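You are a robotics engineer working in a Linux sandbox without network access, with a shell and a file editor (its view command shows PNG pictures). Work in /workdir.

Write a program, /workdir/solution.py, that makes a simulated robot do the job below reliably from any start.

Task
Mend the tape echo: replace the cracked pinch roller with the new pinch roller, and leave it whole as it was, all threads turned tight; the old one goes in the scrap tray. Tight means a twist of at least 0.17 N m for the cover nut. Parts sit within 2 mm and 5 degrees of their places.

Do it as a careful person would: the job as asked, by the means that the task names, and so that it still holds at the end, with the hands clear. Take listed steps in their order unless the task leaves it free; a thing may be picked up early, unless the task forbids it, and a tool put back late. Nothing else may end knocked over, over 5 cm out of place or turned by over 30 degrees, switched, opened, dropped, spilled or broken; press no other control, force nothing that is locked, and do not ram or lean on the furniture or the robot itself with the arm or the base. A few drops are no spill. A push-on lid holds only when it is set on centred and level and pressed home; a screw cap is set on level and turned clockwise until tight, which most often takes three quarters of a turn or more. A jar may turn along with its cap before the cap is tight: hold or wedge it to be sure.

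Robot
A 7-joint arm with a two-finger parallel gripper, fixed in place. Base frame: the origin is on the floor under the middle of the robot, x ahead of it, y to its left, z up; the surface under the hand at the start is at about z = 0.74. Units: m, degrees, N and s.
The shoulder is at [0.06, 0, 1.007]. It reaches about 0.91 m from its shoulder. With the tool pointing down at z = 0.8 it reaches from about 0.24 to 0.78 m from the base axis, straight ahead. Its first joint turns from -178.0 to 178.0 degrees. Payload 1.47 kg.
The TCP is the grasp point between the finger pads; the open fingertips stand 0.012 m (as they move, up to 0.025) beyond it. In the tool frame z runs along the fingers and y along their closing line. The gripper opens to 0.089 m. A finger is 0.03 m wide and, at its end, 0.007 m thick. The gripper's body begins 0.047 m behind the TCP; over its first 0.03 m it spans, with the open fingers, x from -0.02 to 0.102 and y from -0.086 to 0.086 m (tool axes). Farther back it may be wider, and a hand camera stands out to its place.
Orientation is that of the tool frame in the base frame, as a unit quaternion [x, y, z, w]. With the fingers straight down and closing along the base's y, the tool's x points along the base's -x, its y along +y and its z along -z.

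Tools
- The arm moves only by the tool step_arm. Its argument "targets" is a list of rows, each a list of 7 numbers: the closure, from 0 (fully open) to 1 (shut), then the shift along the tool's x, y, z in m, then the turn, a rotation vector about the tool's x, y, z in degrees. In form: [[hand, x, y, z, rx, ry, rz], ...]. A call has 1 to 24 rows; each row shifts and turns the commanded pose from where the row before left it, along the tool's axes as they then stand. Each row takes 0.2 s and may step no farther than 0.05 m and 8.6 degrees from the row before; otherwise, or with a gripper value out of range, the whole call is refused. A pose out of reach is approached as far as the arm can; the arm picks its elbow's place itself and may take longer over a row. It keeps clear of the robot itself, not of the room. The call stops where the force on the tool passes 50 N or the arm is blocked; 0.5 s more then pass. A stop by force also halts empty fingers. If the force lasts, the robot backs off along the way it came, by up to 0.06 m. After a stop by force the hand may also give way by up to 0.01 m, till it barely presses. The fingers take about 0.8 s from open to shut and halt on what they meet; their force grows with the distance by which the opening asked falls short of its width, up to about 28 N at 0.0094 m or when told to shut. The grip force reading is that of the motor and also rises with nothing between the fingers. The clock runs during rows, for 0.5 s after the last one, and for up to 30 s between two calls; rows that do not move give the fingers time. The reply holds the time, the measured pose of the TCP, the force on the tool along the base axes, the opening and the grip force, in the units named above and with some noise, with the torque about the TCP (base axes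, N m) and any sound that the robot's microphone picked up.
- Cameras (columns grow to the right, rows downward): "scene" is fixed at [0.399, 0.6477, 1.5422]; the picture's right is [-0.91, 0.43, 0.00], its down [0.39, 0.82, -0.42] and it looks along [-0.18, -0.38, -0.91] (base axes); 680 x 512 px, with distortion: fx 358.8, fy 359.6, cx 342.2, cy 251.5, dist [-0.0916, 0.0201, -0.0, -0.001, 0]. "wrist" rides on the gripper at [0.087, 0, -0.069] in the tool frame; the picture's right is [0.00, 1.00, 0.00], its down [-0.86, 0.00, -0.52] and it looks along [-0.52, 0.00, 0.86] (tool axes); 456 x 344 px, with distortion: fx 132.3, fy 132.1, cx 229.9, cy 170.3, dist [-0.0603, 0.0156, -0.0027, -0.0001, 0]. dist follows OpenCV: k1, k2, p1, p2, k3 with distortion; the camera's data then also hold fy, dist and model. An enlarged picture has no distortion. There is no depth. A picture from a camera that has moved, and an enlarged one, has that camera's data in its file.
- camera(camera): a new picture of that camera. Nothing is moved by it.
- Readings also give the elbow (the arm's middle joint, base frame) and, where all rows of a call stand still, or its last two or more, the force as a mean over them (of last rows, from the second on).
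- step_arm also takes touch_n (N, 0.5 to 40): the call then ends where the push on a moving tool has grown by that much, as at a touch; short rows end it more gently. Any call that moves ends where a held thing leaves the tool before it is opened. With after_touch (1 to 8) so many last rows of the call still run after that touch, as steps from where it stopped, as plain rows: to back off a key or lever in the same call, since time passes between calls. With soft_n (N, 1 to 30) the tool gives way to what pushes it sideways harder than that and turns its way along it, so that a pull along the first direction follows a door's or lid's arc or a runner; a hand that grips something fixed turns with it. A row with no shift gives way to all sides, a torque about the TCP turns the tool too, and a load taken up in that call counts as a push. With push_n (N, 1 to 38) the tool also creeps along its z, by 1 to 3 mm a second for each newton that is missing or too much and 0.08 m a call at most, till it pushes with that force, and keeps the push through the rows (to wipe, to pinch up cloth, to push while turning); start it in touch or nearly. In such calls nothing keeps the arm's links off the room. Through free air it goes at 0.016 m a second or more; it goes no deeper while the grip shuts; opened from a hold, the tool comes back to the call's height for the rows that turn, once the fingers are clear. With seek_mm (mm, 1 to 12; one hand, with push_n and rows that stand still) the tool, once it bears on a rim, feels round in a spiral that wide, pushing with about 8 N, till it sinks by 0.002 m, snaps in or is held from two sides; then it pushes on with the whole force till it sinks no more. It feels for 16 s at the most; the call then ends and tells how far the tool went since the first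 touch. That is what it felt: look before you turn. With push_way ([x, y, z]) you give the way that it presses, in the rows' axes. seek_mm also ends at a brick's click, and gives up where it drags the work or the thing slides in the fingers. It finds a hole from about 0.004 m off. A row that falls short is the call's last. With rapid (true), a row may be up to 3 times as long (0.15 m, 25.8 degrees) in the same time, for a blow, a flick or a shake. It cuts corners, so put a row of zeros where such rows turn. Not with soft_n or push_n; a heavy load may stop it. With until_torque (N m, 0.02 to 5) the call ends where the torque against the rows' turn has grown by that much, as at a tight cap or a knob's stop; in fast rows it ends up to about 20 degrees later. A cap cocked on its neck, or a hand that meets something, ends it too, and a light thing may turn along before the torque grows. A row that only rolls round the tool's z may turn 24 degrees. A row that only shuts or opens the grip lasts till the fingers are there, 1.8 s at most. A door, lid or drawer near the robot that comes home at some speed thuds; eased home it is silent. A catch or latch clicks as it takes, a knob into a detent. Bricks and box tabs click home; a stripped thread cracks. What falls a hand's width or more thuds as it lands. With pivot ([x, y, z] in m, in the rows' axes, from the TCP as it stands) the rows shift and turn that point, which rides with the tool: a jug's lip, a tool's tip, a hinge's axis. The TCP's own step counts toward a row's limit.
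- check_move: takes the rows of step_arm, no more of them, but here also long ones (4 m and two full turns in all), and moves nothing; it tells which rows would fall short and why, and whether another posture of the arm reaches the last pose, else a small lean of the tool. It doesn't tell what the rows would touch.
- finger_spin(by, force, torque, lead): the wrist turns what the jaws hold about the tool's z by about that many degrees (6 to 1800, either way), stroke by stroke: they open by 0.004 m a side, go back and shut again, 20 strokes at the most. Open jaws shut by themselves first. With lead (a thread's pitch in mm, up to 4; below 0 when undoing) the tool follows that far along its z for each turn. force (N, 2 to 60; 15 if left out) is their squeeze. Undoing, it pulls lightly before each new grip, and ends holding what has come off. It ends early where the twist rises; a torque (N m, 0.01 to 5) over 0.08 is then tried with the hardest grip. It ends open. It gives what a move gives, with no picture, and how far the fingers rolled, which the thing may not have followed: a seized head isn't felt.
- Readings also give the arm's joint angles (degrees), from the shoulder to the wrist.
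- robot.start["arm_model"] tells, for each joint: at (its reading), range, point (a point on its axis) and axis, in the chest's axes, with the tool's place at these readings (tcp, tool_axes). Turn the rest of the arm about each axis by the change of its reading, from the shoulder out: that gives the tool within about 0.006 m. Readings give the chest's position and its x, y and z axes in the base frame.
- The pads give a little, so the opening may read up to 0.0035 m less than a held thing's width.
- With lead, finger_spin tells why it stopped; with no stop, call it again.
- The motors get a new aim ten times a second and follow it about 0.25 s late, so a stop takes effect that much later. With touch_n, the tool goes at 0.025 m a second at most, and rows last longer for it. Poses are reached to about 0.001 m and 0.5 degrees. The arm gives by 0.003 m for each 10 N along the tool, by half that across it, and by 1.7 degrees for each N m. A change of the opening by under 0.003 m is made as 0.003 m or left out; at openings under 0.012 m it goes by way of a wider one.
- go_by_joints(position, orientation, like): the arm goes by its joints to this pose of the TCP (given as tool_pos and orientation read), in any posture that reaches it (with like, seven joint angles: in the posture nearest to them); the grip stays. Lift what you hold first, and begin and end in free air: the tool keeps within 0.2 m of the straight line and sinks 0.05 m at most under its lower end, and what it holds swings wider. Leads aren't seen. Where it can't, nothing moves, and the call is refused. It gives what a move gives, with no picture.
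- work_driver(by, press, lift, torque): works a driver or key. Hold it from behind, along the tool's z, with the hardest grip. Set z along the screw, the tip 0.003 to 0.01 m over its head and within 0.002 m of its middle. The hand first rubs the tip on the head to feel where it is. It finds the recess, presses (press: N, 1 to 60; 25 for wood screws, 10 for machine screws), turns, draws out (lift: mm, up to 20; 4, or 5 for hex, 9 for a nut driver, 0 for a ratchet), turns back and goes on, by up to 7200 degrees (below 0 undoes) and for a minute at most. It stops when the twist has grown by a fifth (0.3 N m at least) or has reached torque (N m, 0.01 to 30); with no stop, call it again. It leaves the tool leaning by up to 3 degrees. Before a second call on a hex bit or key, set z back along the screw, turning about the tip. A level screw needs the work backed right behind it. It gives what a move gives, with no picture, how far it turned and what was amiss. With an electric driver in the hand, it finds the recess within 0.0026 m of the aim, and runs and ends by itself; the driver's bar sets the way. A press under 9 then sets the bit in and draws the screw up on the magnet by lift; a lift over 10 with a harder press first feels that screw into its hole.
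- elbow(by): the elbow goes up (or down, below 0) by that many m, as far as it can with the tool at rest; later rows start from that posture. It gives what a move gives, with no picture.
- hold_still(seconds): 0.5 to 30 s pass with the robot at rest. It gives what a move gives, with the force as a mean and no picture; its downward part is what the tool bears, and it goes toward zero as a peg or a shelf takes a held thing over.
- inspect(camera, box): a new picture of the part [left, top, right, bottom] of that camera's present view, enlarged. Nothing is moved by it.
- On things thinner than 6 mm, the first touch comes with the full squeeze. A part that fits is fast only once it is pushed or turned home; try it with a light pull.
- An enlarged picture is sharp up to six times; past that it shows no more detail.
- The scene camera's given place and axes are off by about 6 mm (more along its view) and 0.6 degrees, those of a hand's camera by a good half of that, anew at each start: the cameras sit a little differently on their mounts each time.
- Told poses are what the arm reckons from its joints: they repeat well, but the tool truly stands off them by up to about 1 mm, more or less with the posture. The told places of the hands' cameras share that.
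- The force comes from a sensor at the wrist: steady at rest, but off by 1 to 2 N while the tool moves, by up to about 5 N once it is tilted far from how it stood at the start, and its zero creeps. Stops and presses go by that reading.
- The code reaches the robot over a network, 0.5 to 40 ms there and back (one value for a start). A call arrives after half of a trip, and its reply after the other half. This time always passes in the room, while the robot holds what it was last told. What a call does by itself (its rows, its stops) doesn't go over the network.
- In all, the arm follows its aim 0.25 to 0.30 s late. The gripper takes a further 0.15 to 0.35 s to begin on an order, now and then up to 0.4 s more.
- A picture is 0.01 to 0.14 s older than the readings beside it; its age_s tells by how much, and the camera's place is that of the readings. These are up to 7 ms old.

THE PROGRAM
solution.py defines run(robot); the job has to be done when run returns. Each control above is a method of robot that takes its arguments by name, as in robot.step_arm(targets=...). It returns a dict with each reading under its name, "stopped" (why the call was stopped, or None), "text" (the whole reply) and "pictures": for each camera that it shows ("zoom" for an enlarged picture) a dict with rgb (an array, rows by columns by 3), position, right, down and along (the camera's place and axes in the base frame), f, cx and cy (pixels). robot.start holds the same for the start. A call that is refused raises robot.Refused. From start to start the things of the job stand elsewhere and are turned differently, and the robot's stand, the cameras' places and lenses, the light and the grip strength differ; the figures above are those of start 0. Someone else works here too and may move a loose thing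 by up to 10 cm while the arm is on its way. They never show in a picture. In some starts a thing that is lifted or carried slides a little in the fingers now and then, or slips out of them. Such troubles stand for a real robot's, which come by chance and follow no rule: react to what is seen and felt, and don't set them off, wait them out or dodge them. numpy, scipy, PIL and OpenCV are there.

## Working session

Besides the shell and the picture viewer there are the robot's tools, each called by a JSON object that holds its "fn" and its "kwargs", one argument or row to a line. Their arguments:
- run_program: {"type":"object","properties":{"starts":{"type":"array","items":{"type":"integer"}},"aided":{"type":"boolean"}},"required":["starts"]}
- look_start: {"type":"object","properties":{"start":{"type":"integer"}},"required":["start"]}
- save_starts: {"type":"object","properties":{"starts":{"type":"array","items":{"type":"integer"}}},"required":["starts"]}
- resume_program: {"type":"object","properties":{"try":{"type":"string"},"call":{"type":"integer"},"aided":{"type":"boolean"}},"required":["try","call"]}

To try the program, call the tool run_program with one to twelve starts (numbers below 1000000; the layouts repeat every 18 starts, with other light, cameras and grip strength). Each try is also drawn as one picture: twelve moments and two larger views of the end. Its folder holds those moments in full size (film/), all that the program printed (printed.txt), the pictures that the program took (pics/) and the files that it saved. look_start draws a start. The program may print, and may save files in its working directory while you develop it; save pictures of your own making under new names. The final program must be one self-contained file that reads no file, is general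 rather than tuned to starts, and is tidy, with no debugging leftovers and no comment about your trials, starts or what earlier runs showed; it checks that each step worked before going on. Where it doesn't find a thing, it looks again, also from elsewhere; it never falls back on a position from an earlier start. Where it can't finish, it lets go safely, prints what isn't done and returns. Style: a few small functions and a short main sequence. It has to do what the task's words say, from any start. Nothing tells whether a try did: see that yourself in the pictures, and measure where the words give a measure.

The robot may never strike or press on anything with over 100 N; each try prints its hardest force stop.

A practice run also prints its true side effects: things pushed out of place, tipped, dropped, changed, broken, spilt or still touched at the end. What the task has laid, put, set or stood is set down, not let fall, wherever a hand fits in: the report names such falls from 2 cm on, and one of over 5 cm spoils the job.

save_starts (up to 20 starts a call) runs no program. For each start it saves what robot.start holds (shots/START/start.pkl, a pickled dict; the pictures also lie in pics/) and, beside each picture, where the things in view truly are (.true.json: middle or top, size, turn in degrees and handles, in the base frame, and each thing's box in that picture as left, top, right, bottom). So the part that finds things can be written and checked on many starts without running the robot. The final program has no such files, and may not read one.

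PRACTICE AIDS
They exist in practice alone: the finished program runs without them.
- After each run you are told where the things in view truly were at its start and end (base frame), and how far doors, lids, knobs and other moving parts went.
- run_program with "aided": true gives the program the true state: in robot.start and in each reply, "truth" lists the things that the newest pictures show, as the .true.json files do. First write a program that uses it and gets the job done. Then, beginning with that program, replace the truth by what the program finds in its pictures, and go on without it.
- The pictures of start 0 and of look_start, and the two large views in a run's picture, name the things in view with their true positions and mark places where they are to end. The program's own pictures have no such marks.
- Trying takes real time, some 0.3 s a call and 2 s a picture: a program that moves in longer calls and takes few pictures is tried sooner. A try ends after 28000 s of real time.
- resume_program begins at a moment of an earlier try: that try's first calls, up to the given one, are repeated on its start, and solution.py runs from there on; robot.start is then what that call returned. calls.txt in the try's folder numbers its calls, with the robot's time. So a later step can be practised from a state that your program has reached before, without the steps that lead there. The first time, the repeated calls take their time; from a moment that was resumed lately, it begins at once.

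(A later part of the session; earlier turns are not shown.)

```bash
cd /workdir; sed -n 420,850p dev/main.py
```

```text
            swing += wrap(yaw - self.yaw - swing)
        tip = 0.0 if lean is None else lean - self.lean
        count = int(max(np.linalg.norm(p - self.p) / step, np.hypot(swing, tip) / sweep)) + 1
        return [Pose(self.p + k * (p - self.p), tool_axes(self.yaw + k * swing, self.lean + k * tip))
                for k in np.arange(1, count + 1) / count]

    def rows(self, course):
        return [[self.closure, *((b.p - a.p) @ a.R).tolist(),
                 *Rotation.from_matrix(a.R.T @ b.R).as_rotvec(degrees=True).tolist()]
                for a, b in zip([Pose(self.p, self.R)] + course, course)]

    def still(self, count):
        return [[self.closure, 0, 0, 0, 0, 0, 0]] * count

    def follow(self, course, **feel):
        """Go along a course and come to rest; returns whether a touch ended the move."""
        rows = self.rows(course) + self.still(0 if feel else 2)
        for first in range(0, len(rows), 24):
            stopped = self.call("step_arm", targets=rows[first:first + 24], **feel)
            if stopped and "touch_n" not in feel:
                raise Setback("the arm was stopped on its way")
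            if stopped:
                return True
        return False

    def move(self, p, yaw=None, lean=None, step=0.02, **feel):
        return self.follow(self.course(p, yaw, lean, step), **feel)

    def lower(self, p, yaw, lean, step=0.006, within=0.002):
        """Go to a pose through what should be free air."""
        if self.move(p, yaw, lean, step, touch_n=5) and np.linalg.norm(self.p - p) > within:
            raise Setback("something is in the hand's way")

    def settle(self, p, yaw, lean):
        for _ in range(3):
            if np.linalg.norm((self.p - p)[:2]) > 0.0003:
                self.move(p, yaw, lean)

    def feel_down(self, z, step=0.002):
        return self.move(at(self.p, z), step=step, touch_n=2.5)

    def reaches(self, p, yaw, lean):
        return "fall short" not in self.robot.check_move(targets=self.rows(self.course(p, yaw, lean, 0.15, 30)))["text"]

    def grip(self, opening):
        self.load, self.closure = None, 1 - opening / FULL_OPENING
        self.call("step_arm", targets=self.still(1))

    def enlarge(self, middle, zoom):
        """A part of the wrist camera's view, its place reckoned from that of the TCP."""
        size = np.array(self.lens["rgb"].shape[1::-1])
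        half = size / 2 / np.clip(zoom, 1, 6)
        middle = np.clip(np.multiply(middle, size), half, size - half)
        box = np.rint([*(middle - half), *(middle + half)]).astype(int).tolist()
        picture = self.robot.inspect(camera="wrist", box=box)["pictures"]["zoom"]
        position = self.p + self.sight @ self.eye @ [picture[k] for k in ("right", "down", "along")]
        return View(dict(picture, position=position), self.mount)

    def look(self, place=None, span=None):
        """The wrist camera's whole view, or the part of it that spans so much about a place."""
        if place is None:
            return self.enlarge((0.5, 0.5), 1)
        v, size = self.sight @ ((place - self.p) @ self.R - self.eye), self.lens["rgb"].shape[1::-1]
        ray, f = v[:2] / max(v[2], 0.01), self.lens["f"]
        middle = (self.lens["cx"], self.lens["cy"]) + f * ray / (1 - self.lens["dist"][0] * min(ray @ ray, 1.5))
        return self.enlarge(middle / size, size[1] * v[2] / (f * span * np.sqrt(1 + ray @ ray)))


def slab(x0, x1, half, z):
    x, y = np.meshgrid(np.linspace(x0, x1, int((x1 - x0) / 0.01) + 2), np.linspace(-half, half, int(half / 0.005) + 2))
    return at(np.stack([x.ravel(), y.ravel()], -1), z)


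def hand_shape(opening):
    """Points on the fronts of the fingertips, fingers, knuckles, body, camera and wrist, in the tool's axes."""
    return [slab(-0.015, 0.015, opening / 2 + 0.008, FINGERTIP), slab(-0.016, 0.016, opening / 2 + 0.016, 0.0),
            slab(-0.019, 0.019, opening / 2 + 0.042, -0.018), slab(-0.04, 0.04, 0.07, -0.047),
            slab(0.04, 0.11, 0.03, -0.047), np.vstack([slab(-0.07, 0.07, 0.07, z) for z in (-0.14, -0.2, -0.26)])]


# ---------------------------------------------------------------- the bench

class Bench:
    """What is known of the table and of the things on it."""

    def __init__(self):
        self.table, self.echo, self.grey = 0.74, None, None
        self.poses, self.missing = {}, {}       # things as last seen; where those not seen were last
        self.failures = []                      # place and yaw of each stance that came to nothing
        self.searches = Counter()               # searches in vain, for each thing
        self.before = None                      # stance and view of the last survey of the echo
        self.bound = np.full(PLAN.shape[:2], TALLEST)

    def on_echo(self, point):
        return Pose(self.echo.p + self.echo.R @ point, self.echo.R)

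    def fitting_yaw(self, part):
        """The hand's yaw over the echo: closing across the cover, and along it beside the capstan."""
        return outward(heading(self.echo.R[:, 0 if part is COVER else 1]), self.echo.p)

    def seated(self, part):
        pose = self.poses.get(part)
        off = pose and np.abs(pose.p - self.on_echo(part.seat).p)
        return pose and np.hypot(*off[:2]) < 0.003 and off[2] < 0.005 + part.proud and slant(pose.R) < 8

    def lose(self, thing, place):
        self.poses.pop(thing, None)
        self.missing[thing] = place

    def move_echo(self, pose):
        """Note the echo's pose; what lies on it has gone along."""
        spin = pose.R @ self.echo.R.T
        for thing, (p, R) in self.poses.items():
            if p[2] > self.table + 0.06:
                self.poses[thing] = Pose(pose.p + spin @ (p - self.echo.p), spin @ R)
        self.echo = pose

    def relief(self, xy, but=None):
        """Height of the table, echo, tray or cover at each place."""
        blocks = [(self.poses[TRAY], block) for block in TRAY_BLOCKS if TRAY in self.poses]
        blocks += [(self.echo, block) for block in ECHO_BLOCKS]
        if COVER in self.poses and but is not COVER:
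            blocks.append((self.poses[COVER], (*COVER_BLOCK, COVER.height / 2)))
        z = np.full(xy.shape[:-1], self.table)
        for (p, R), (x0, x1, y0, y1, top) in blocks:
            x, y = np.moveaxis((xy[..., :2] - p[:2]) @ R[:2, :2], -1, 0)
            inside = (x > x0) & (x < x1) & (y > y0) & (y < y1)
            z[inside] = (p[2] + top + x * R[2, 0] + y * R[2, 1])[inside]
        return z

    def map_table(self, view):
        """Nothing stands so high at a place that it would hide bare table that the view shows."""
        round_echo = np.vstack([oblong(-0.12 - d, 0.12 + d, -0.05 - d, 0.11 + d, 0, 25) for d in (0.02, 0.035, 0.05)])
        bare = view.expanse(SHUT_ECHO.placed(*self.echo, None, round_echo)[0])
        for height in np.arange(0, TALLEST, 0.01):
            uv = view.project(at(PLAN, self.table + height))
            clear = view.shows(uv) & bare[view.pixel(uv)]
            self.bound[clear] = np.minimum(self.bound[clear], height)

    def tabletop(self):
        return hull((self.bound == 0) | (self.relief(PLAN) > self.table))

    def heights(self, but=None):
        """How high things stand, or may stand, at each cell of the plan."""
        z, top = self.relief(PLAN, but), self.tabletop()
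        known = self.relief(PLAN) > self.table
        for part, (p, _) in self.poses.items():
            spot = np.linalg.norm(PLAN - p[:2], axis=-1) < 0.014
            known |= spot
            if part.round and part is not but:
                z[spot] = np.maximum(z[spot], p[2] + 0.012)
        aisle = hull(top | (np.linalg.norm(PLAN, axis=-1) < 0.1)) & (depth(top) < 0.02)
        return np.where(aisle | (depth(~known) < 0.016), z, self.table + self.bound)

    def free_spots(self, near):
        """Places on the table with room all round, far from the edge and within easy reach; the best first."""
        inside = depth(self.tabletop())
        room = np.minimum(depth(self.heights() == self.table), inside)
        strain = np.maximum(np.abs(np.linalg.norm(PLAN - SHOULDER[:2], axis=-1) - 0.47) - 0.1, 0)
        score = (np.minimum(room, 0.08) + 0.3 * np.minimum(inside, 0.12)
                 - 0.15 * np.linalg.norm(PLAN - near[:2], axis=-1) - 0.5 * strain)
        places, score = at(PLAN, self.table)[room > 0.035], score[room > 0.035]
        if not len(places):
            raise Setback("no free spot is seen on the table")
        return places[peaks(score, places, 4, 0.08)]

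    def failed(self, place, yaw=None):
        """How many stances have come to nothing at a place, or there with about this yaw."""
        return sum(np.linalg.norm(p - place) < 0.02 and (yaw is None or abs(wrap(yaw - tried)) < 45)
                   for p, tried in self.failures)

    def doubt(self, thing, place):
        """What speaks against a thing being at a place: failed grips, other parts, the knobs, clutter."""
        doubt = 0.1 * self.failed(place)
        if thing.round:
            level = self.relief(place) - self.table
            doubt += 0.3 * any(np.linalg.norm(place - p) < 0.012 for other, (p, _) in self.poses.items() if other.round)
            doubt += 0.3 * np.isclose(level, ECHO_BLOCKS[0][4])
            doubt += 0.15 * (thing in self.missing and level == 0 and self.bound[cell(place)] > 0.015)
        return doubt

    def has_tint(self, view, thing, pose):
        if thing.round:
            patch = np.vstack([arc(0.37 * thing.width, 0.45 * thing.height, 16), arc(thing.width / 2, 0, 6, 60)])
        else:
            patch = thing.top * [0.7, 0.7, 1, 1, 1, 1]
        tint = np.median(view.colour(thing.placed(*pose, view.eye, patch)[0]), 0)[:2] - self.grey
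        return (np.clip(tint, *TINTS[thing.tint]) == tint).all()


# ---------------------------------------------------------------- getting about

def glide(arm, bench, p, yaw=None, lean=0):
    """Go to a pose, or to as near above it as is clear. A load is kept low, so that it cannot fall far."""
    shape = hand_shape(arm.opening)
    if arm.load:
        half = (COVER_BLOCK[1] if arm.load is COVER else arm.load.width / 2, arm.load.width / 2)
        underside = slab(-half[0], half[0], half[1], -arm.load.height / 2)
        shape.append(arm.hold.offset + underside @ tool_axes(0, arm.hold.tilt))
    heights = bench.heights() if bench.echo else bench.table + bench.bound
    ground = widened(np.maximum(heights, bench.table + TRAY_BLOCKS[0][4]), CLEARANCE) + CLEARANCE
    course = [Pose(arm.p, arm.R)] + arm.course(at(p, arm.p[2]), yaw, lean, 0.015 if arm.load else 0.03)
    z = np.array([arm.p[2] + (ground[cell(points)] - points[:, 2]).max()
                  for points in (here + np.vstack(shape) @ R.T for here, R in course)])
    z = z.clip(0 if arm.load else min(arm.p[2], p[2]))
    end = max(z[-1], p[2])
    z[0], z[-1] = max(z[0], arm.p[2]), end
    z = (z - 0.02 * np.abs(np.arange(len(z))[:, None] - np.arange(len(z)))).max(1)
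    legs = [np.arange(arm.p[2] + 0.02, z[0] + 0.018, 0.02).clip(max=z[0]), *z[1:-1, None],
            np.arange(z[-1], end - 0.018, -0.02).clip(min=end)]
    arm.follow([Pose(at(here, height), R) for (here, R), heights in zip(course, legs) for height in heights])


def hover(arm, bench, place, height, yaw=None):
    """Stand over a place, or as near as the arm reaches and leaning to see it."""
    way, z = place[:2] - SHOULDER[:2], bench.table + height
    far, limit = np.linalg.norm(way), np.sqrt(WRIST_REACH ** 2 - (z + WRIST - SHOULDER[2]) ** 2)
    glide(arm, bench, at(SHOULDER[:2] + unit(way) * np.clip(far, 0.3, limit), z),
          azimuth(place) if yaw is None else yaw, np.clip(150 * (far - limit - 0.03), 0, 25))


# ---------------------------------------------------------------- finding

def sight(view, thing, guess, rise=0.0004, reach=None, trust=0.04):
    """The pose of a thing near a guess, however it lies, and the quality; trust favours the guessed attitude."""
    if not thing.round:
        step = (reach or 0.015) / 5 if (reach or 0) < 0.03 else 0.006
        yaws = range(-180, 180, 4) if thing is SHUT_ECHO else range(-88, 90, 4)
        tries = [(guess.p + square(reach or 0.015, step), turn((heading(guess.R[:, 0]) + yaw) * UP)) for yaw in yaws]
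        tip = 1.0 if thing is COVER else 0.0
        return match(view, thing, tries, step, np.array([0.005, 0.005, rise, tip, tip, 3]))

    def best(attitudes, tip):
        base = guess.p - thing.rest(guess.R) * UP + square(reach or 0.009, 0.0015)
        tries = [(base + thing.rest(R) * UP, R) for R in attitudes]
        return match(view, thing, tries, 0.0015, np.array([0.005, 0.005, rise, tip, tip, 8]))

    groups = [([R for R in attitudes if thing.top is not thing.under or R[2, 2] > -0.1], tip)
              for attitudes, tip in ((UPRIGHT, 0.5), (UPSIDE_DOWN, 0.5), (ON_EDGE, 0.5), (LEANING, 8))]
    fits = [(best(attitudes, tip), tip) for attitudes, tip in groups if attitudes]
    odds = [quality - 0.012 * tip + trust * (pose.R[:, 2] @ guess.R[:, 2] > 0.95) for (pose, quality), tip in fits]
    (pose, quality), tip = fits[np.argmax(odds)]
    if thing.top is thing.under or abs(unit(view.eye - pose.p) @ pose.R[:, 2]) < 0.3:
        return pose, quality
    other = best([pose.R @ turn([180, 0, 0])], tip)
    over, under = sorted([(pose, quality), other], key=lambda fit: (fit[0].p - view.eye) @ fit[0].R[:, 2])
    telltale = view.contrast(*thing.placed(*under[0], view.eye, thing.under[-10:]), 1.3)
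    return under if telltale + trust * (under[0].R[:, 2] @ guess.R[:, 2]) > 0.45 else over


def recognise(view, bench, thing, guess, rise=0.0004, trust=0.04):
    """The pose of a thing near a guess and its merit: how well it stands out, 0 if shape or colour are wrong."""
    pose, quality = sight(view, thing, guess, max(rise, 0.003 * (thing is COVER)), trust=trust)
    if quality < LIKENESS or not bench.has_tint(view, thing, pose):
        return pose, 0
    points, directions = thing.placed(*pose, view.eye)
    pattern = [view.contrast(pose.p + scale * (points - pose.p), directions, 1.5) for scale in (0.65, 0.8, 1.3, 1.5)]
    return pose, quality - np.mean(pattern)


def examine(arm, bench, thing, guess, within=0.03):
    """Look for a thing where it is thought to be; note and return its pose, or None."""
    pose, merit = recognise(arm.look(guess.p, thing.span), bench, thing, guess, trust=0.15)
    if merit and np.linalg.norm(pose.p - guess.p) < within:
        bench.poses[thing] = pose
        return pose
    return None


def suspects(arm, bench, thing):
    """The likeliest poses of a thing in all that the wrist camera sees."""
    view = arm.look()
    bench.map_table(view)
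    if not thing.round:
        heights = (0.02,) if thing is TRAY else (0.11, COVER.height)
        return [Pose(at(p, bench.table + z - (z if thing is TRAY else thing.height / 2)), R)
                for z in heights for p, R in marked(view, MARKS[thing], bench.table + z)]
    ground = arm.p + square(0.45, 0.0025)
    ground = at(ground, bench.relief(ground))[depth(~bench.tabletop())[cell(ground)] < 0.02]
    tiles = [arm.enlarge((u, v), 2.8) for v in (0.16, 0.45) for u in (0.2, 0.5, 0.8)]
    attitudes = [UPRIGHT] + [ON_EDGE[:9:2]] * (thing in bench.missing)
    return [pose for some in attitudes for pose in likeliest(bench, thing, tiles, ground, some)]


def likeliest(bench, part, views, ground, attitudes):
    """The few poses on the ground at which the views show most of a part's outline, in its colour."""
    found = []
    for view in views:
        base = ground[view.shows(view.project(ground))]
        for R in attitudes if len(base) else []:
            places = base + part.rest(R) * UP
            score = view.contrast(*part.placed(places, R, view.eye), 1.3)
            poses = [(score[i], Pose(places[i], R)) for i in peaks(score, places, 8, 0.015)]
            found += [(score - bench.doubt(part, pose.p), pose) for score, pose in poses
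                      if bench.has_tint(view, part, pose)]
    if not found:
        return []
    score, poses = zip(*found)
    return [poses[i] for i in peaks(np.array(score), np.array([pose.p for pose in poses]), 4, 0.02)]


def changes(arm, bench, thing):
    """Poses of a thing at the places that look different since the last survey of the echo."""
    stance, before = bench.before
    arm.grip(FULL_OPENING)
    glide(arm, bench, *stance)
    arm.settle(*stance)
    view, blur = arm.look(), np.ones((3, 3))
    change = np.maximum(view.rgb - cv2.dilate(before.rgb, blur), cv2.erode(before.rgb, blur) - view.rgb).clip(0)
    change = cv2.GaussianBlur(change.max(-1) / (40 + (view.rgb + before.rgb).mean(-1)), (0, 0), 2.5)
    places = stance[0] + square(0.3, 0.002)
    places = at(places, bench.relief(places) + thing.height / 2)[bench.tabletop()[cell(places)]]
    uv = view.project(places)
    score = change[view.pixel(uv)] * view.shows(uv) * ~hidden(bench, view.eye, places)
    return [Pose(places[i], np.eye(3)) for i in peaks(score, places, 5, 0.02) if score[i] > 0.04]


def hidden(bench, eye, places):
    """Whether the echo, tray or cover stands between an eye and each place."""
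    sight_lines = places + np.arange(0.01, 0.2, 0.01)[:, None, None] * unit(eye - places)
    return (bench.relief(sight_lines) > sight_lines[..., 2]).any(0)


def pin_down(arm, bench, thing, pose):
    """Look at a thing from two sides: the pose where the lines of sight meet, and its merit."""
    across, eyes, merits = [], [], []
    for swing in (-50, 50):
        hover(arm, bench, pose.p, OVERLOOK, azimuth(pose.p) + swing)
        view = arm.look(pose.p, 1.2 * thing.span)
        pose, merit = recognise(view, bench, thing, pose, 0.004 * (thing is not TRAY))
        if not merit:
            return pose, 0
        bench.map_table(arm.look())
        ray = unit(pose.p - view.eye)
        across.append(np.eye(3) - np.outer(ray, ray))
        eyes.append(across[-1] @ view.eye)
        merits.append(merit)
    p, miss = np.linalg.lstsq(np.vstack(across), np.concatenate(eyes), rcond=None)[:2]
    level = bench.table if thing is TRAY else bench.relief(p) + thing.rest(pose.R)
    resting = abs(p[2] - level) < thing.span / 30
    merit = (miss.sum() < (thing.span / 40) ** 2) * np.mean(merits) - 0.15 * (not resting) - bench.doubt(thing, p)
    return Pose(at(p, level) if resting else p, pose.R), merit


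def likeliest_of(arm, bench, thing, guesses, standard):
    """The pose of a thing if it is seen at one of the guesses, with this merit at least."""
    seen = [recognise(arm.look(guess.p, thing.span), bench, thing, guess) for guess in guesses]
    rated = [(merit - bench.doubt(thing, pose.p), pose) for pose, merit in seen]
    for merit, pose in sorted(rated, key=lambda entry: -entry[0])[:2]:
        if merit > standard - 0.1:
            pose, merit = pin_down(arm, bench, thing, pose)
            if merit > standard:
                return pose
    return None


def search(arm, bench, thing):
    """Search for a thing: where the echo's surroundings have changed, where it was last, and all round."""
    last = [bench.missing[thing]] if thing in bench.missing else []
    if last and thing.round and bench.before:
        under = Pose(at(last[0], bench.relief(last[0]) + thing.height / 2), np.eye(3))
        pose = likeliest_of(arm, bench, thing, changes(arm, bench, thing) + [under], 0.2)
        if pose:
            return pose
    around = [bench.on_echo((x, y, 0)).p for x, y in ((0, 0), (0, 0.22), (-0.25, 0), (0.25, 0), (0, -0.15))]
    for place in last + around:
        hover(arm, bench, place, LOOKOUT)
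        pose = likeliest_of(arm, bench, thing, suspects(arm, bench, thing), 0.44 - 0.05 * min(bench.searches[thing], 4))
        if pose:
            return pose
    bench.searches[thing] += 1
    raise Setback(f"the {thing.name} is not to be seen")


def survey(arm, bench):
    """Look the echo over from above, and keep the view to tell later where a part has fallen."""
    arm.grip(FULL_OPENING)
    hover(arm, bench, bench.on_echo((0, 0.01, 0)).p, SURVEY, bench.fitting_yaw(NUT))
    check_echo(arm, bench, 0)
    bench.before = (arm.p, arm.yaw, arm.lean), arm.look()


def find(arm, bench, thing):
    """The pose of a thing, seen afresh where it was last or else searched for."""
    if thing in bench.poses:
        last = bench.poses[thing].p
        if last[2] < bench.table + 0.06 or not examine(arm, bench, thing, bench.poses[thing]):
            hover(arm, bench, last, OVERLOOK)
            if not examine(arm, bench, thing, bench.poses[thing]):
                bench.lose(thing, last)
    if thing not in bench.poses:
        bench.poses[thing] = search(arm, bench, thing)
    return bench.poses[thing]


def find_echo(arm, bench):
    """Find the shut echo by its blue cover, from where the scene camera shows it or from elsewhere."""
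    size = arm.robot.start["pictures"]["scene"]["rgb"].shape[1::-1]
    scene = View(arm.robot.inspect(camera="scene", box=[0, 0, *size])["pictures"]["zoom"], np.zeros(6))
    top = bench.table + NUT.seat[2]
    places = [pose.p for pose in marked(scene, COVER_MARK, top)[:1]]
    for place in places + [SHOULDER + turn(way * UP) @ (0.5, 0, 0) for way in (20, 65, -25, 45, 0, -65)]:
        hover(arm, bench, place, LOOKOUT)
        for p, R in marked(arm.look(), COVER_MARK, top):
            hover(arm, bench, p, LOOKOUT)
            pose, quality = sight(arm.look(p, 0.3), SHUT_ECHO, Pose(at(p, bench.table), R), 0.01, 0.02)
            if quality > LIKENESS:
                return Pose(at(pose.p, bench.table), pose.R)
    raise Setback("the tape echo is not to be seen")


def check_echo(arm, bench, tolerance):
    """See whether the echo has shifted by more than a tolerance: it is loose, and may be nudged or moved."""
    shape = SHUT_ECHO if bench.seated(COVER) else OPEN_ECHO
    middle = bench.on_echo((0, 0.02, 0.07)).p
    pose, quality = sight(arm.look(middle, shape.span), shape, bench.echo)
    if quality < LIKENESS:
        stance = arm.p, arm.yaw
        hover(arm, bench, middle, LOOKOUT)
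        pose, quality = sight(arm.look(middle, 0.5), shape, bench.echo, reach=0.12)
        glide(arm, bench, *stance)
    shift = np.linalg.norm(pose.p - bench.echo.p)
    if quality > LIKENESS and shift > tolerance:
        bench.move_echo(Pose(at(pose.p, bench.table), pose.R))
        if shift > 0.02:
            raise Setback("the tape echo has been moved")


def check_hold(arm):
    """See how the part sits in the fingers; keeps what was thought if it is not made out."""
    part, (offset, tilt) = arm.load, arm.hold
```

```bash
cd /workdir; sed -n 850,1300p dev/main.py
```

```text
    part, (offset, tilt) = arm.load, arm.hold
    view = arm.look(arm.p + arm.R @ offset, min(part.span, 0.16))

    def best(reach, slides, tips, slack):
        places = offset + square(reach, 0.001)
        places = places[np.abs(places[:, 1]) < 0.0025]
        tries = [(arm.p + (places + slide * UP) @ arm.R.T, arm.R @ tool_axes(0, tilt + tip).T)
                 for slide in slides for tip in tips]
        return match(view, part, tries, 0.001, np.array(slack), arm.R)

    kept = best(0.002, [0], [0], [0.002, 0.001, 0.0003, 0.5, 1.5, 0.5])
    slid = best(0.008, [0, 0.004, 0.008], [0, -8, 8, -16, 16, -28, 28, -40, 40], [0.004, 0.001, 0.002, 0.5, 5, 0.5])
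    pose, quality = slid if slid[1] > kept[1] + 0.1 else kept
    if quality > 0.35:
        x, _, z = pose.R[:, 2] @ arm.R
        arm.hold = Hold((pose.p - arm.p) @ arm.R, np.degrees(np.arctan2(x, -z)))
    return quality > 0.35


# ---------------------------------------------------------------- handling

def gap_for(part):
    return part.width + (0.016 if part.round else 0.019)


def best_stance(arm, bench, part, stances):
    """Of the stances, each with its merit, the least hemmed in that the arm reaches; noted as being tried."""
    heights, shape, rated = bench.heights(part), hand_shape(gap_for(part)), []
    grounds = [(widened(heights, margin), cost) for margin, cost in CROWDING]
    for stance, merit in stances:
        R, twist = tool_axes(stance.yaw, stance.lean), abs(wrap(stance.yaw - azimuth(stance.middle)))
        p = stance.middle - R @ stance.offset
        if twist < 152 and np.linalg.norm(p - WRIST * R[:, 2] - SHOULDER) < WRIST_REACH + 0.02:
            pieces = [(points[:, 2] + 0.002, cell(points)) for points in (p + piece @ R.T for piece in shape)]
            crowding = sum(cost * (z < ground[cells]).any() for z, cells in pieces for ground, cost in grounds)
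            rated.append((merit - crowding - 30 * bench.failed(stance.middle, stance.yaw) - twist / 100, p, stance))
    for _, p, stance in sorted(rated, key=lambda entry: -entry[0])[:25]:
        if all(arm.reaches(p + rise * UP, stance.yaw, stance.lean) for rise in (0, 0.06)):
            bench.failures.append((stance.middle, stance.yaw))
            return stance
    raise Setback(f"the hand cannot get there with the {part.name}")


def overhang(offset, lean):
    """How far the fingertips reach below the middle of a part between them."""
    s, c = np.sin(np.radians(lean)), np.cos(np.radians(lean))
    return (FINGERTIP - offset[2]) * c + HALF_FINGER * abs(s) + offset[0] * s


def grip_offset(height, lean=0, x=0.0):
    """Where between the fingers to take a part whose middle is so high, keeping their tips off its support."""
    return np.array([x, 0, max(0.02, (overhang((x, 0, 0), lean) + 0.0018 - height) / np.cos(np.radians(lean)))])


def upright_lean(part, R, yaw, lean):
    """The lean at which a part with these axes stands upright, if taken at this yaw and lean."""
    x, _, z = R[:, 2] @ tool_axes(yaw, lean)
    tilt = np.degrees(np.arctan2(x, -z))
    return wrap(2 * (tilt - np.mean(LEANS))) / 2 + np.mean(LEANS) if part.top is part.under else tilt


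def along_cover(bench, pose):
    """The yaw along the cover that keeps it the same way round as on the echo."""
    usual = bench.fitting_yaw(COVER)
    return usual + wrap(2 * (heading(pose.R[:, 0]) - usual)) / 2


def well_held(hold):
    return abs(hold.tilt) < 9 and abs(hold.offset[0]) < 0.008 and hold.offset[2] < FINGERTIP + 0.002


def settles_at(inclination):
    """How a round part comes to lie if let go at this angle from upright: 0, 90 or 180, or None if in doubt."""
    inclination = abs(wrap(inclination))
    return 0 if inclination < 36 else 90 if 70 < inclination < 110 else 180 if inclination > 144 else None


def landings(part, hold):
    """Leans at which to set a held part down, the height of its middle then, and the merit: upright is best."""
    for lean in {float(np.clip(hold.tilt, *LEANS)), *range(LEANS[0], LEANS[1] + 1, 12)} if part.round else {0}:
        inclination = abs(wrap(lean - hold.tilt)) * part.round
        lie, rest = settles_at(inclination), part.rest(turn([0, inclination, 0]))
        if lie is not None:
            height = max(rest, overhang(hold.offset, lean))
            yield lean, height, -abs(inclination - lie) / 2 - lie / 2.5 * (part is not OLD_ROLLER) - 700 * (height - rest)


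def grips(bench, part):
    """The ways to take a part, with their merits; one that lies wrong is best taken so that it can be tipped."""
    middle, R = bench.poses[part]
    if not part.round or bench.seated(part):
        yaw = bench.fitting_yaw(part) if part.round else along_cover(bench, bench.poses[part])
        return [(Stance(middle, yaw, 0, grip_offset(part.height / 2)), 0)]
    stances = []
    yaws = range(0, 360, 10) if abs(slant(R) - 90) > 75 else heading(R[:, 2]) + np.array([0, 180])
    for yaw, lean, x in product(yaws, range(LEANS[0], LEANS[1], 15), (0, -0.006, 0.006, -0.0115, 0.0115)):
        hold = Hold(grip_offset(part.rest(R), lean, x), upright_lean(part, R, yaw, lean))
        if hold.offset[2] < FINGERTIP - 0.0012:
            merit = max(merit for _, _, merit in landings(part, hold)) - 14 * (not well_held(hold))
            stances.append((Stance(middle, yaw, lean, hold.offset), merit - abs(lean) / 6 - 600 * abs(x)))
    return stances


def reach_for(arm, bench, part):
    """Find a part and bring the open fingers round it, looking once more from close by."""
    if part not in bench.poses:
        find(arm, bench, part)
    survey(arm, bench)
    pose = find(arm, bench, part)
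    _, yaw, lean, offset = best_stance(arm, bench, part, grips(bench, part))
    near = pose.p - tool_axes(yaw, lean) @ (offset + (0, 0, 0.04))
    arm.grip(gap_for(part))
    glide(arm, bench, near, yaw, lean)
    arm.lower(near, yaw, lean)
    seen = examine(arm, bench, part, pose, 0.008)
    if not seen or part.round and abs(seen.R[:, 2] @ pose.R[:, 2]) < 0.8:
        raise Setback(f"the {part.name} does not lie as it did")
    yaw = yaw if part.round else along_cover(bench, seen)
    R = tool_axes(yaw, lean)
    arm.lower(seen.p - R @ (offset + (0, 0, 0.014)), yaw, lean)
    arm.lower(seen.p - R @ offset, yaw, lean, 0.003, 0.006)
    arm.hold = Hold((seen.p - arm.p) @ R * (1, 0, 1), upright_lean(part, seen.R, yaw, lean))


def take(arm, bench, part):
    """Take a part from wherever it lies, unscrewing or easing it off if it is in its seat."""
    reach_for(arm, bench, part)
    seated = bench.seated(part)
    if seated and part is NUT:
        unscrew(arm)
    else:
        arm.grip(0)
    if abs(arm.opening - part.width) > 0.004:
        raise Setback(f"the fingers missed the {part.name}")
    bench.failures.pop()
    arm.load = part
    arm.move(arm.p + 0.012 * UP, step=0.001 if seated else 0.003, **({"soft_n": 2} if seated and part is CAP else {}))
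    del bench.poses[part]


def unscrew(arm):
    for _ in range(7):
        if "come off" in arm.call("finger_spin", by=-1800, lead=-1.0, torque=0.6):
            arm.closure = 1.0
            return
    raise Setback("the cover nut does not come off")


def set_down(arm, bench, places, yaws=range(0, 360, 15)):
    """Set the held part on what lies at one of some places, feeling for the touch."""
    part = arm.load
    stances = [(Stance(place + height * UP, yaw, lean, arm.hold.offset), merit - 3 * rank)
               for lean, height, merit in landings(part, arm.hold) for rank, place in enumerate(places) for yaw in yaws]
    middle, yaw, lean, offset = best_stance(arm, bench, part, stances)
    R = tool_axes(yaw, lean)
    glide(arm, bench, middle - R @ offset, yaw, lean)
    check_hold(arm)
    p = middle - R @ arm.hold.offset
    arm.lower(p + 0.018 * UP, yaw, lean)
    if not arm.feel_down(p[2] - 0.008):
        raise Setback(f"nothing is there to bear the {part.name}")
    bench.failures.pop()
    inclination = wrap(arm.hold.tilt - lean)
    lie = turn(yaw * UP) @ turn([0, np.sign(inclination) * (settles_at(inclination) or 0), 0])
    bench.poses[part] = Pose(at(arm.held_pose().p, bench.relief(middle, part) + part.rest(lie)), lie)
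    arm.grip(gap_for(part))
    arm.move(arm.p + 0.03 * UP, step=0.01)


def park(arm, bench, on_perch):
    """Set the held part down on its perch on the echo, or on a free spot of the table."""
    if arm.load is COVER:
        set_down(arm, bench, [bench.on_echo(COVER.perch).p], [bench.fitting_yaw(COVER)])
    else:
        set_down(arm, bench, [bench.on_echo(arm.load.perch).p] if on_perch else bench.free_spots(arm.p))


def fetch(arm, bench, part):
    """End with the part upright and well within the fingers, setting it down and taking it anew as needed."""
    for _ in range(7):
        if not arm.load:
            take(arm, bench, part)
        if check_hold(arm) and well_held(arm.hold):
            return
        park(arm, bench, False)
    raise Setback(f"the {part.name} does not come to sit well in the fingers")


def fit(arm, bench, part):
    """Fetch a part, line it up over its seat and feel it down into it."""
    if arm.load is COVER:       # it hides the echo, which has to be seen afresh
        park(arm, bench, True)
    fetch(arm, bench, part)
    glide(arm, bench, at(bench.on_echo(part.seat).p, bench.table + 0.145), bench.fitting_yaw(part))
    if part is not COVER:
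        check_echo(arm, bench, 0.004)
    seat, yaw = bench.on_echo(part.seat).p + part.proud * UP, bench.fitting_yaw(part)
    if not (check_hold(arm) and well_held(arm.hold)):
        raise Setback(f"the {part.name} has slid in the fingers")
    lean = arm.hold.tilt if abs(arm.hold.tilt) > 1.5 else 0
    p = seat - tool_axes(yaw, lean) @ arm.hold.offset
    arm.settle(at(p, arm.p[2]), yaw, lean)
    arm.lower(p + 0.026 * UP, yaw, lean)
    arm.settle(p + 0.025 * UP, yaw, lean)
    arm.feel_down(p[2] - 0.004)
    if arm.p[2] > p[2] + 0.0025:
        arm.call("step_arm", targets=arm.still(4), push_n=6, seek_mm=3)
        arm.feel_down(p[2] - 0.004)
    if arm.p[2] > p[2] + 0.0025:
        raise Setback(f"the {part.name} does not go into its place")
    bench.poses[part], arm.load = Pose(seat, bench.echo.R), None


def confirm_seated(arm, bench, part):
    """Let go of a part, rise and see that it sits where it belongs."""
    arm.grip(gap_for(part))
    arm.move(arm.p + 0.02 * UP, step=0.005)
    arm.move(at(arm.p, bench.table + OVERLOOK))
    if not (examine(arm, bench, part, bench.on_echo(part.seat)) and bench.seated(part)):
        raise Setback(f"the {part.name} is not seen in its place")


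def touch_top(arm, top, margin):
    """Height of a top near this point, felt with the shut fingers, which stay on it."""
    arm.move(at(arm.p, top[2] + SHUT_TIP + margin + 0.008), step=0.01)
    arm.grip(0)
    arm.lower(top + (SHUT_TIP + margin) * UP, None, 0)
    if not arm.feel_down(top[2] + SHUT_TIP - margin, 0.001):
        raise Setback("the fingers met nothing where a part should be")
    return arm.p[2] - SHUT_TIP


# ---------------------------------------------------------------- the steps

def get_bearings(arm, bench):
    """Find the echo and see from three sides what stands round it."""
    arm.grip(FULL_OPENING)
    arm.unwind(bench.table + LOOKOUT)
    bench.echo = find_echo(arm, bench)
    for x in (0.2, -0.2, 0):
        hover(arm, bench, bench.on_echo((x, 0.04, 0)).p, LOOKOUT)
        bench.map_table(arm.look())
    view = arm.look(bench.on_echo(COVER.perch).p, 0.3)
    margins = np.vstack([line((x, -0.02, 0.0655), (x, 0.1, 0.0655), 20) for x in (-0.108, 0.108)])
    pose, quality = sight(view, SHUT_ECHO, bench.echo, 0.01)
    if quality < LIKENESS:
        raise Setback("the tape echo is no longer seen where it stood")
    bench.grey = np.median(view.colour(SHUT_ECHO.placed(*pose, None, margins)[0]), 0)[:2]


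def calibrate(arm, bench):
    """Find the error of the wrist camera's mount and the table's height, by looking at the nut and touching it."""
    bench.poses = {COVER: bench.on_echo(COVER.seat)}
    nut, way = bench.on_echo(NUT.seat), azimuth(bench.echo.p)
    views, pixels = [], []
    for height, aside, swing in ((0.27, 0, 0), (OVERLOOK, 0, -80), (OVERLOOK, 0.05, 0), (OVERLOOK, 0, 80), (OVERLOOK, 0, 0)):
        hover(arm, bench, nut.p + turn(way * UP) @ (-aside, aside, 0), height, way + swing)
        views.append(arm.look(nut.p, NUT.span))
        pose, quality = sight(views[-1], NUT, nut, 0.01, 0.018)
        if quality < LIKENESS:
            get_bearings(arm, bench)
            raise Setback("the cover nut is not seen on the cover")
        pixels.append(views[-1].project(pose.p))

    def misfit(x, z):
        errors = [view.remount(x[:6]).project(at(x[6:], z)) - pixel for view, pixel in zip(views, pixels)]
        return np.concatenate(errors + [x[:3] / 0.004, x[3:6] / 0.25])

    first = least_squares(misfit, [*arm.mount, *nut.p[:2]], x_scale="jac", args=(nut.p[2],))
    z = touch_top(arm, at(first.x[6:], nut.p[2] + NUT.height / 2), 0.012) - NUT.height / 2
    best = least_squares(misfit, first.x, x_scale="jac", args=(z,))
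    if np.abs(best.fun).max() > 6:
        raise Setback("the views of the cover nut do not agree")
    arm.mount, bench.table = best.x[:6], z - NUT.seat[2]
    bench.echo = Pose(at(best.x[6:], bench.table), bench.echo.R)
    bench.poses = {part: bench.on_echo(part.seat) for part in (NUT, COVER, CAP, OLD_ROLLER)}
    arm.move(arm.p + 0.03 * UP, step=0.01)
    arm.grip(FULL_OPENING)


def lay_aside(arm, bench, part):
    """Take a part off and see it lie on its perch; a small one that has come to lie on the table may stay there."""
    if not arm.load:
        if part.round and not bench.seated(part) and find(arm, bench, part).p[2] < bench.table + 0.03:
            return
        take(arm, bench, part)
    check_hold(arm)
    park(arm, bench, abs(arm.hold.tilt) < 12)
    if not examine(arm, bench, part, bench.poses[part]):
        raise Setback(f"the {part.name} is not seen where it was set")


def in_tray(bench, part):
    tray, pose = bench.poses[TRAY], bench.poses[part]
    return (np.abs((pose.p - tray.p) @ tray.R) < (0.042, 0.035, 0.02)).all()


def scrap(arm, bench, part):
    """Set a part down in the scrap tray and see it lie there."""
    tray = find(arm, bench, TRAY)
    if not arm.load:
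        take(arm, bench, part)
    check_hold(arm)
    set_down(arm, bench, [at(tray.p, bench.table + TRAY_BLOCKS[1][4])])
    find(arm, bench, part)
    if not (examine(arm, bench, TRAY, tray) and in_tray(bench, part)):
        raise Setback(f"the {part.name} is not seen in the tray")


def put_back(arm, bench, part):
    fit(arm, bench, part)
    confirm_seated(arm, bench, part)


def press_on(arm, bench, cap):
    """Set the cap on the spindle and press, harder each time, until it snaps home."""
    arm.sounds = ""
    fit(arm, bench, cap)
    top = at(arm.held_pose().p, bench.table + cap.seat[2] + cap.height / 2)
    arm.grip(gap_for(cap))
    touch_top(arm, top + cap.proud * UP, 0.006)
    for force in (14, 20, 26, 32, 38):
        if "snap" not in arm.sounds:
            arm.call("step_arm", targets=arm.still(8), push_n=force, soft_n=2)
    if "snap" not in arm.sounds and touch_top(arm, top, 0.004) > top[2] + 0.0008:
        raise Setback("the roller cap does not snap home")
    arm.move(arm.p + 0.01 * UP, step=0.003)
    confirm_seated(arm, bench, cap)


def screw_on(arm, bench, nut):
    """Set the nut on the stud, turn it tight and feel that it stands as low as it did."""
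    fit(arm, bench, nut)
    tight = 0
    for _ in range(9):
        if tight < 2:
            tight = tight + 1 if "twist" in arm.call("finger_spin", by=1080, lead=1.0, torque=TWIST) else 0
    arm.grip(gap_for(nut))
    bench.poses[nut] = bench.on_echo(nut.seat)
    top = bench.poses[nut].p + nut.height / 2 * UP
    if tight < 2 or touch_top(arm, top + 0.003 * UP, 0.007) > top[2] + 0.0012:
        raise Setback("the cover nut does not come tight on the cover")
    arm.move(arm.p + 0.02 * UP, step=0.005)


def stand_clear(arm, bench):
    """Set down what is still held and lift the open hand clear of the work."""
    if arm.load:
        park(arm, bench, False)
    arm.move(at(arm.p, max(arm.p[2], bench.table + OVERLOOK + 0.05)))
    arm.grip(FULL_OPENING)


def back_off(arm, bench):
    """After a setback: note where a lost part fell, loosen empty fingers and draw back."""
    if arm.lost:
        bench.lose(arm.lost, arm.held_pose().p)
        arm.lost = None
    if not arm.load and arm.opening > 0.005:
        arm.grip(min(arm.opening + 0.008, FULL_OPENING))
    if arm.p[2] < bench.table + OVERLOOK:
        arm.move(arm.p + 0.03 * UP, step=0.006)


def persist(arm, bench, step, *things):
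    """Do a step, beginning it anew after each setback; returns whether it got done."""
    for attempt in range(8):
        try:
            if attempt:
                back_off(arm, bench)
            step(arm, bench, *things)
            return True
        except (Setback, arm.robot.Refused) as setback:
            print("Setback:", setback)
    return False


STEPS = [("find the tape echo", get_bearings),
         ("calibrate the camera", calibrate),
         ("find the scrap tray", find, TRAY),
         ("find the new roller", find, NEW_ROLLER),
         ("unscrew the cover nut", lay_aside, NUT),
         ("lift the head cover off", lay_aside, COVER),
         ("pull the roller cap off", lay_aside, CAP),
         ("put the cracked roller in the scrap tray", scrap, OLD_ROLLER),
         ("fit the new roller", put_back, NEW_ROLLER),
         ("press the roller cap on", press_on, CAP),
         ("put the head cover back", put_back, COVER),
         ("screw the cover nut tight", screw_on, NUT)]


def run(robot):
    arm, bench = Arm(robot), Bench()
    done = 0
    while done < len(STEPS) and persist(arm, bench, *STEPS[done][1:]):
        done += 1
    persist(arm, bench, stand_clear)
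    left = [step[0] for step in STEPS[done:]]
    print("Not done: " + "; ".join(left) if left else "The tape echo is mended.")
```

```bash
cd /workdir; cat dev/mk.sh; cat dev/trace.py; cat dev/sumlog.sh; cat dev/ed.py; ls runs | tail -40; df -h /workdir | tail -1
```

```text
#!/bin/bash
cd /workdir; cat dev/main.py dev/trace.py "$@" > solution.py; python3 -c "import solution"


# ======== development trace ========
import builtins, pickle, time, traceback
np.set_printoptions(precision=4, suppress=True, linewidth=200)
_S={'truth':{},'n':0,'pic':0,'rec':[]}
_NAMES={'cracked roller':'cracked pinch roller','new roller':'new pinch roller'}
def _log(*x):
    with open('log.txt','a') as f: builtins.print(*x,file=f)
def print(*x):
    _log('##',*x); builtins.print('[%d]'%_S['n'],*x)
class _Proxy:
    def __init__(s,r): s._r=r; s.start=r.start; s.Refused=r.Refused
    def __getattr__(s,name):
        def f(**k):
            _S['n']+=1
            try: r=getattr(s._r,name)(**k)
            except s._r.Refused as e: _S['n']-=1; _log('REFUSED',name,e); raise
            for t in r.get('truth',[]):
                if 'size' in t and 'centre' in t: _S['truth'][t['name']]=t
            if name=='inspect': _S['pic']=_S['n']
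            if name=='check_move':
                if 'short' in r['text']: _log('  ',_S['n'],'check',r['text'][:110])
            elif 'tool_pos' in r:
                kk={a:b for a,b in k.items() if a not in('targets','like','orientation','position')}
                if r['stopped'] or r.get('heard') or name!='step_arm' or 'push_n' in k:
                    _log('  ',_S['n'],name,kk,'t',r['clock'],r['tool_pos'],'F',r['force'],'w',r['gripper_width'],'gf',r['grip_force'],(r['stopped'] or '').replace('the force on the tool changed by as much as was asked','touch')[:60].split(';')[0],r.get('heard') or '',r.get('fingers rolled',''),r['joint angles'] if name!='step_arm' else '')
            return r
        return f
def _err(thing,pose):
    t=_S['truth'].get(_NAMES.get(thing.name,thing.name))
    if not t or pose is None or thing.name in('tape echo',): return ''
    return 'err %s tilt %d'%(((pose.p-t['centre'])*1000).round(1),t['tilt'])
_match=match
def match(view,thing,tries,step,slack,axes=np.eye(3)):
    pose,q=_match(view,thing,tries,step,slack,axes); _S.setdefault('m',[]).append((view,pose,q)); _S['m']=_S['m'][-4:]
    return pose,q
def _see(view,thing,pose,q,more=''):
    _log('   #%d'%_S['pic'],thing.name,'q %.2f'%q,pose.p,'slant %.0f yaw %.1f'%(slant(pose.R),heading(pose.R[:,2 if thing.round else 0])),_err(thing,pose),more)
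    _S['rec'].append((_S['pic'],thing.name,pose.p,pose.R,q,view.eye,view.axes,view.f,view.centre,dict(_S['truth']))); pickle.dump(_S['rec'],open('rec.pkl','wb'))
def _wrap(name,show=lambda a,r:''):
    g=globals()[name]
    def f(*a,**k):
        r=g(*a,**k); _log(' ',_S['n'],name,*[x.name for x in a if isinstance(x,Thing)],show(a,r)); return r
    globals()[name]=f
_wrap('best_stance',lambda a,r:'at %s rel %.0f lean %.0f x %.3f %s'%(r[0],wrap(azimuth(r[0])-r[1]),r[2],r[3][0],_gap((*a[:3],r[0]),r[1:])))
def _gap(a,r):
    H=a[1].heights(a[2]); R=tool_axes(*r[:2]); p=a[3]-R@r[2]
    im=np.clip((H-a[1].table)*800+(H>a[1].table)*40,0,255).astype('u1'); im=cv2.cvtColor(im,cv2.COLOR_GRAY2BGR); im[~a[1].tabletop(),0]=90
    c=lambda p:tuple(int(x) for x in((p[1]+.9)/CELL,(p[0]+.9)/CELL)); cv2.line(im,c(a[3]),c(a[3]+0.1*R[:,0]),(0,0,255)); cv2.imwrite('map%03d.png'%_S['n'],im[225:,75:][::-1,::-1])
    return [int(sum(cost*((q[:,2]<widened(H,m)[cell(q)]-.002).any()) for m,cost in CROWDING)) for q in (p+piece@R.T for piece in hand_shape(gap_for(a[2])))]
_recognise=recognise
def recognise(view,bench,thing,*a,**k):
    r=_recognise(view,bench,thing,*a,**k)
    with open('log.txt','rb+') as f: f.seek(-1,2); f.truncate()
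    _log('M %.2f'%r[1],'D %.2f'%bench.doubt(thing,r[0].p) if thing not in bench.poses else '')
    return r
_sight=sight
def sight(view,thing,*a,**k):
    pose,q=_sight(view,thing,*a,**k); _see(view,thing,pose,q); return pose,q
_check_hold=check_hold
def check_hold(arm):
    _S['m']=[]; r=_check_hold(arm); v=_S['m'][0][0]; _see(v,arm.load,arm.held_pose(),max(m[2] for m in _S['m']),'hold %s tilt %.1f kept %.2f slid %.2f'%((arm.hold.offset*1000).round(1),arm.hold.tilt,_S['m'][0][2],_S['m'][1][2])); return r
_wrap('pin_down',lambda a,r:'%s %s M %.2f'%(r[0].p,_err(a[2],r[0]),r[1]))
_wrap('changes',lambda a,r:[_err(a[2],x) for x in r])
_wrap('touch_top',lambda a,r:'%.4f vs %.4f'%(r,a[1][2]))
_persist=persist
def persist(arm,bench,step,*things):
    _log('=====',_S['n'],step.__name__,*[t.name for t in things],'t',arm.state['clock'])
    pickle.dump((_S['n'],arm.mount,bench.table,bench.echo and tuple(bench.echo),bench.grey,{k.name:tuple(v) for k,v in bench.poses.items()},(bench.bound*100).round().astype('u1'),{k.name:v for k,v in bench.missing.items()},arm.eye,arm.sight),open('state%03d.pkl'%_S['n'],'wb'))
    r=_persist(arm,bench,step,*things)
    if step is calibrate: _log('  mount',arm.mount,'table %.4f'%bench.table,'echo',bench.echo and bench.echo.p)
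    return r
_run=run
def run(robot):
    try: _run(_Proxy(robot))
    except Exception: print(traceback.format_exc()[-900:])
#!/bin/bash
# sumlog.sh run from to : condensed log
awk -v a=${2:-0} -v b=${3:-9999} '{n=$1; if($1=="=====")n=$2; gsub("#","",n); if(n+0>0)c=n+0; if(c>=a&&c<=b)print}' /workdir/runs/$1/log.txt | sed -e 's/stopped in row/row/; s/step_arm //; s/ slant / s/; s/ yaw / y/; s/\[ /[/g; s/  */ /g' | cut -c1-${4:-150}
def sub(*pairs,f='/workdir/dev/main.py'):
    s=open(f).read()
    for a,b in zip(pairs[::2],pairs[1::2]):
        assert s.count(a)==1,(s.count(a),a)
        s=s.replace(a,b)
    open(f,'w').write(s)
002_start4
003_start0
004_start0
005_start0
006_start0
007_start0
008_start0
009_start0
010_start0
010_start7
011_start7
012_start1
012_start3
012_start5
013_start2
013_start4
013_start6
013_start7
013_start8
013_start9
014_start0
015_start0
015_start1
016_start0
017_start1
017_start8
018_start1
018_start8
019_start2
019_start3
019_start4
019_start8
020_start1
021_start1
022_start1
023_start1
/dev/vda        252G  2.2G   79G   3% /
```

```bash
cd /workdir; cat dev/rp.py; cat dev/mkres.py; cat dev/xflip.py
```

```text
"""replay helpers for runs made with main.py+trace"""
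import sys,glob,json,pickle,cv2,numpy as np,importlib
sys.path.insert(0,'/workdir/dev')
import main as M
np.set_printoptions(precision=4, suppress=True, linewidth=190)
TH={t.name:t for t in (M.TRAY,M.COVER,M.NUT,M.CAP,M.OLD_ROLLER,M.NEW_ROLLER)}
def rundir(r): return r if r.startswith('/') else glob.glob('/workdir/runs/'+r)[0]
def pics(run):
    run=rundir(run)
    calls=[int(l.split()[0]) for l in open(run+'/calls.txt') if l.split()[-1]=='inspect']
    files=sorted(glob.glob(run+'/pics/*_zoom.png'),key=lambda f:int(f.split('/')[-1].split('_')[0]))
    return dict(zip(calls[-len(files):],files))
def pic(run,n):
    f=pics(run)[n]; d=json.load(open(f[:-4]+'.json')); d['rgb']=cv2.imread(f)[:,:,::-1].copy(); return d
def state(run,n):
    run=rundir(run)
    fs=[f for f in sorted(glob.glob(run+'/state*.pkl'),key=lambda f:int(f.split('state')[-1][:-4])) if int(f.split('state')[-1][:-4])<=n]
    _,mount,table,echo,grey,poses,bare=pickle.load(open(fs[-1],'rb'))[:7]
    b=M.Bench(); b.table=table; b.echo=echo and M.Pose(*echo); b.grey=grey; b.poses={TH[k]:M.Pose(*v) for k,v in poses.items()}
    if bare.ndim==2: b.bound=bare/100.
    return mount,b
def view(run,n,m=None):
    return M.View(pic(run,n),state(run,m or n)[0])
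def draw(v,thing,pose,im=None,col=(0,255,0)):
    im=v.rgb[:,:,::-1].astype('u1').copy() if im is None else im
    for u in v.project(thing.placed(*pose,v.eye)[0]): cv2.circle(im,tuple(int(round(x)) for x in u),1,col,-1)
    return im
if __name__=='__main__':
    # rp.py run cols width n1 n2 ...  -> a.png with the last fit of each picture drawn
    from mont import mont
    run=rundir(sys.argv[1]); P=pics(run); rec=pickle.load(open(run+'/rec.pkl','rb')); ims=[]
    for n in map(int,sys.argv[4:]):
        im=cv2.imread(P[n]); r=[x for x in rec if x[0]==n]
        if r:
            r=r[-1]; v=M.View(pic(run,n),np.zeros(6)); v.eye,v.axes=r[5],r[6]
            th=TH.get(r[1]) or M.OPEN_ECHO
            draw(v,th,(r[2],r[3]),im); cv2.putText(im,'%s q %.2f'%(r[1],r[4]),(3,40),0,0.7,(0,255,255),2)
        cv2.putText(im,str(n),(3,18),0,0.7,(0,255,0),2); ims.append(im)
    mont(ims,'/workdir/dev/a.png',int(sys.argv[2]),int(sys.argv[3]))
"""mkres.py run call exp.py : build solution.py that resumes at a step boundary and runs experiment(arm,bench)"""
import sys,pickle,base64,zlib,os,json,glob
run,n,exp=sys.argv[1:4]; rd='/workdir/runs/'+run
st=pickle.load(open('%s/state%03d.pkl'%(rd,int(n)),'rb'))
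if len(st)<10:
    sys.path.insert(0,'/workdir/dev'); import main,types
    a=main.Arm(types.SimpleNamespace(start=pickle.load(open('/workdir/shots/%s/start.pkl'%run.split('start')[1],'rb')))); st+=(a.eye,a.sight)
blob=base64.b64encode(zlib.compress(pickle.dumps(st))).decode()
open('/workdir/dev/extra_res.py','w').write('''
import base64,zlib
def _resume(robot):
    n,mount,table,echo,grey,poses,bound,missing,eye,sight=pickle.loads(zlib.decompress(base64.b64decode("%s")))
    TH={t.name:t for t in (TRAY,COVER,NUT,CAP,OLD_ROLLER,NEW_ROLLER)}
    _S['n']=n
    st=robot.hold_still(seconds=0.5); st=dict(st); st['pictures']={'wrist':robot.camera(camera='wrist')['pictures']['wrist']}; robot.start=st
    arm,bench=Arm(robot),Bench(); arm.mount=mount; arm.eye,arm.sight=eye,sight; arm.closure=1-arm.opening/FULL_OPENING
    bench.table,bench.echo,bench.grey,bench.bound=table,Pose(*echo),grey,bound/100.
    bench.poses={TH[k]:Pose(*v) for k,v in poses.items()}; bench.missing={TH[k]:v for k,v in missing.items()}
    experiment(arm,bench)
def _rest(arm,bench,first):
    for step in STEPS[first:]:
        if not persist(arm,bench,*step[1:]): print('FAILED',step[0]); break
    else: print('mended')
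    persist(arm,bench,stand_clear)
_run=_resume
'''%blob)
os.system('/workdir/dev/mk.sh dev/extra_res.py dev/'+exp)

def _tip(arm,bench,part,yaw=None):
    global check_hold,grips
    ch,gr=check_hold,grips; p=bench.poses[part].p; R=bench.poses[part].R
    yaws=range(0,360,10) if abs(slant(R)-90)>45 else heading(R[:,2])+np.array([0,180])
    good=lambda y,l: abs(slant(R)-90)>45 or upright_lean(part,R,y,l)<0
    grips=lambda b,pt:[(Stance(p,y,l,grip_offset(part.rest(R),l,-0.0115*np.sign(l))),0) for y in yaws for l in (-30,) if good(y,l)]
    take(arm,bench,part); lean=arm.lean; real=arm.hold.tilt
    global landings; ld=landings; landings=lambda pt,h:[(54,max(0.0115,overhang(h.offset,54)),0)]
    check_hold=lambda a:True; arm.hold=Hold(arm.hold.offset,54)
    set_down(arm,bench,bench.free_spots(arm.p)); check_hold,grips,landings=ch,gr,ld
    p=bench.poses[part].p; _views(arm,bench,part,p)
    bench.lose(part,p); find(arm,bench,part)
def _views(arm,bench,part,p):
    for swing in (-60,0,60):
        hover(arm,bench,p,OVERLOOK,azimuth(p)+swing); v=arm.look(p,part.span)
        t=_S['truth'][_NAMES.get(part.name,part.name)]; _log('TRUTH',t)
        recognise(v,bench,part,Pose(np.array(t['centre']),lying([t['tilt']],360)[0]))
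def experiment(arm,bench):
    for part in (CAP,NUT):
      try:
        if part is NUT:
            put_back(arm,bench,COVER)
        take(arm,bench,part); check_hold(arm); park(arm,bench,False); find(arm,bench,part)
        _tip(arm,bench,part)
        if slant(bench.poses[part].R)<135: _tip(arm,bench,part)
        _log("=== now righting")
        fetch(arm,bench,part)
        park(arm,bench,False)
      except Setback as e: print('FAIL',e); back_off(arm,bench)
    persist(arm,bench,stand_clear)
```

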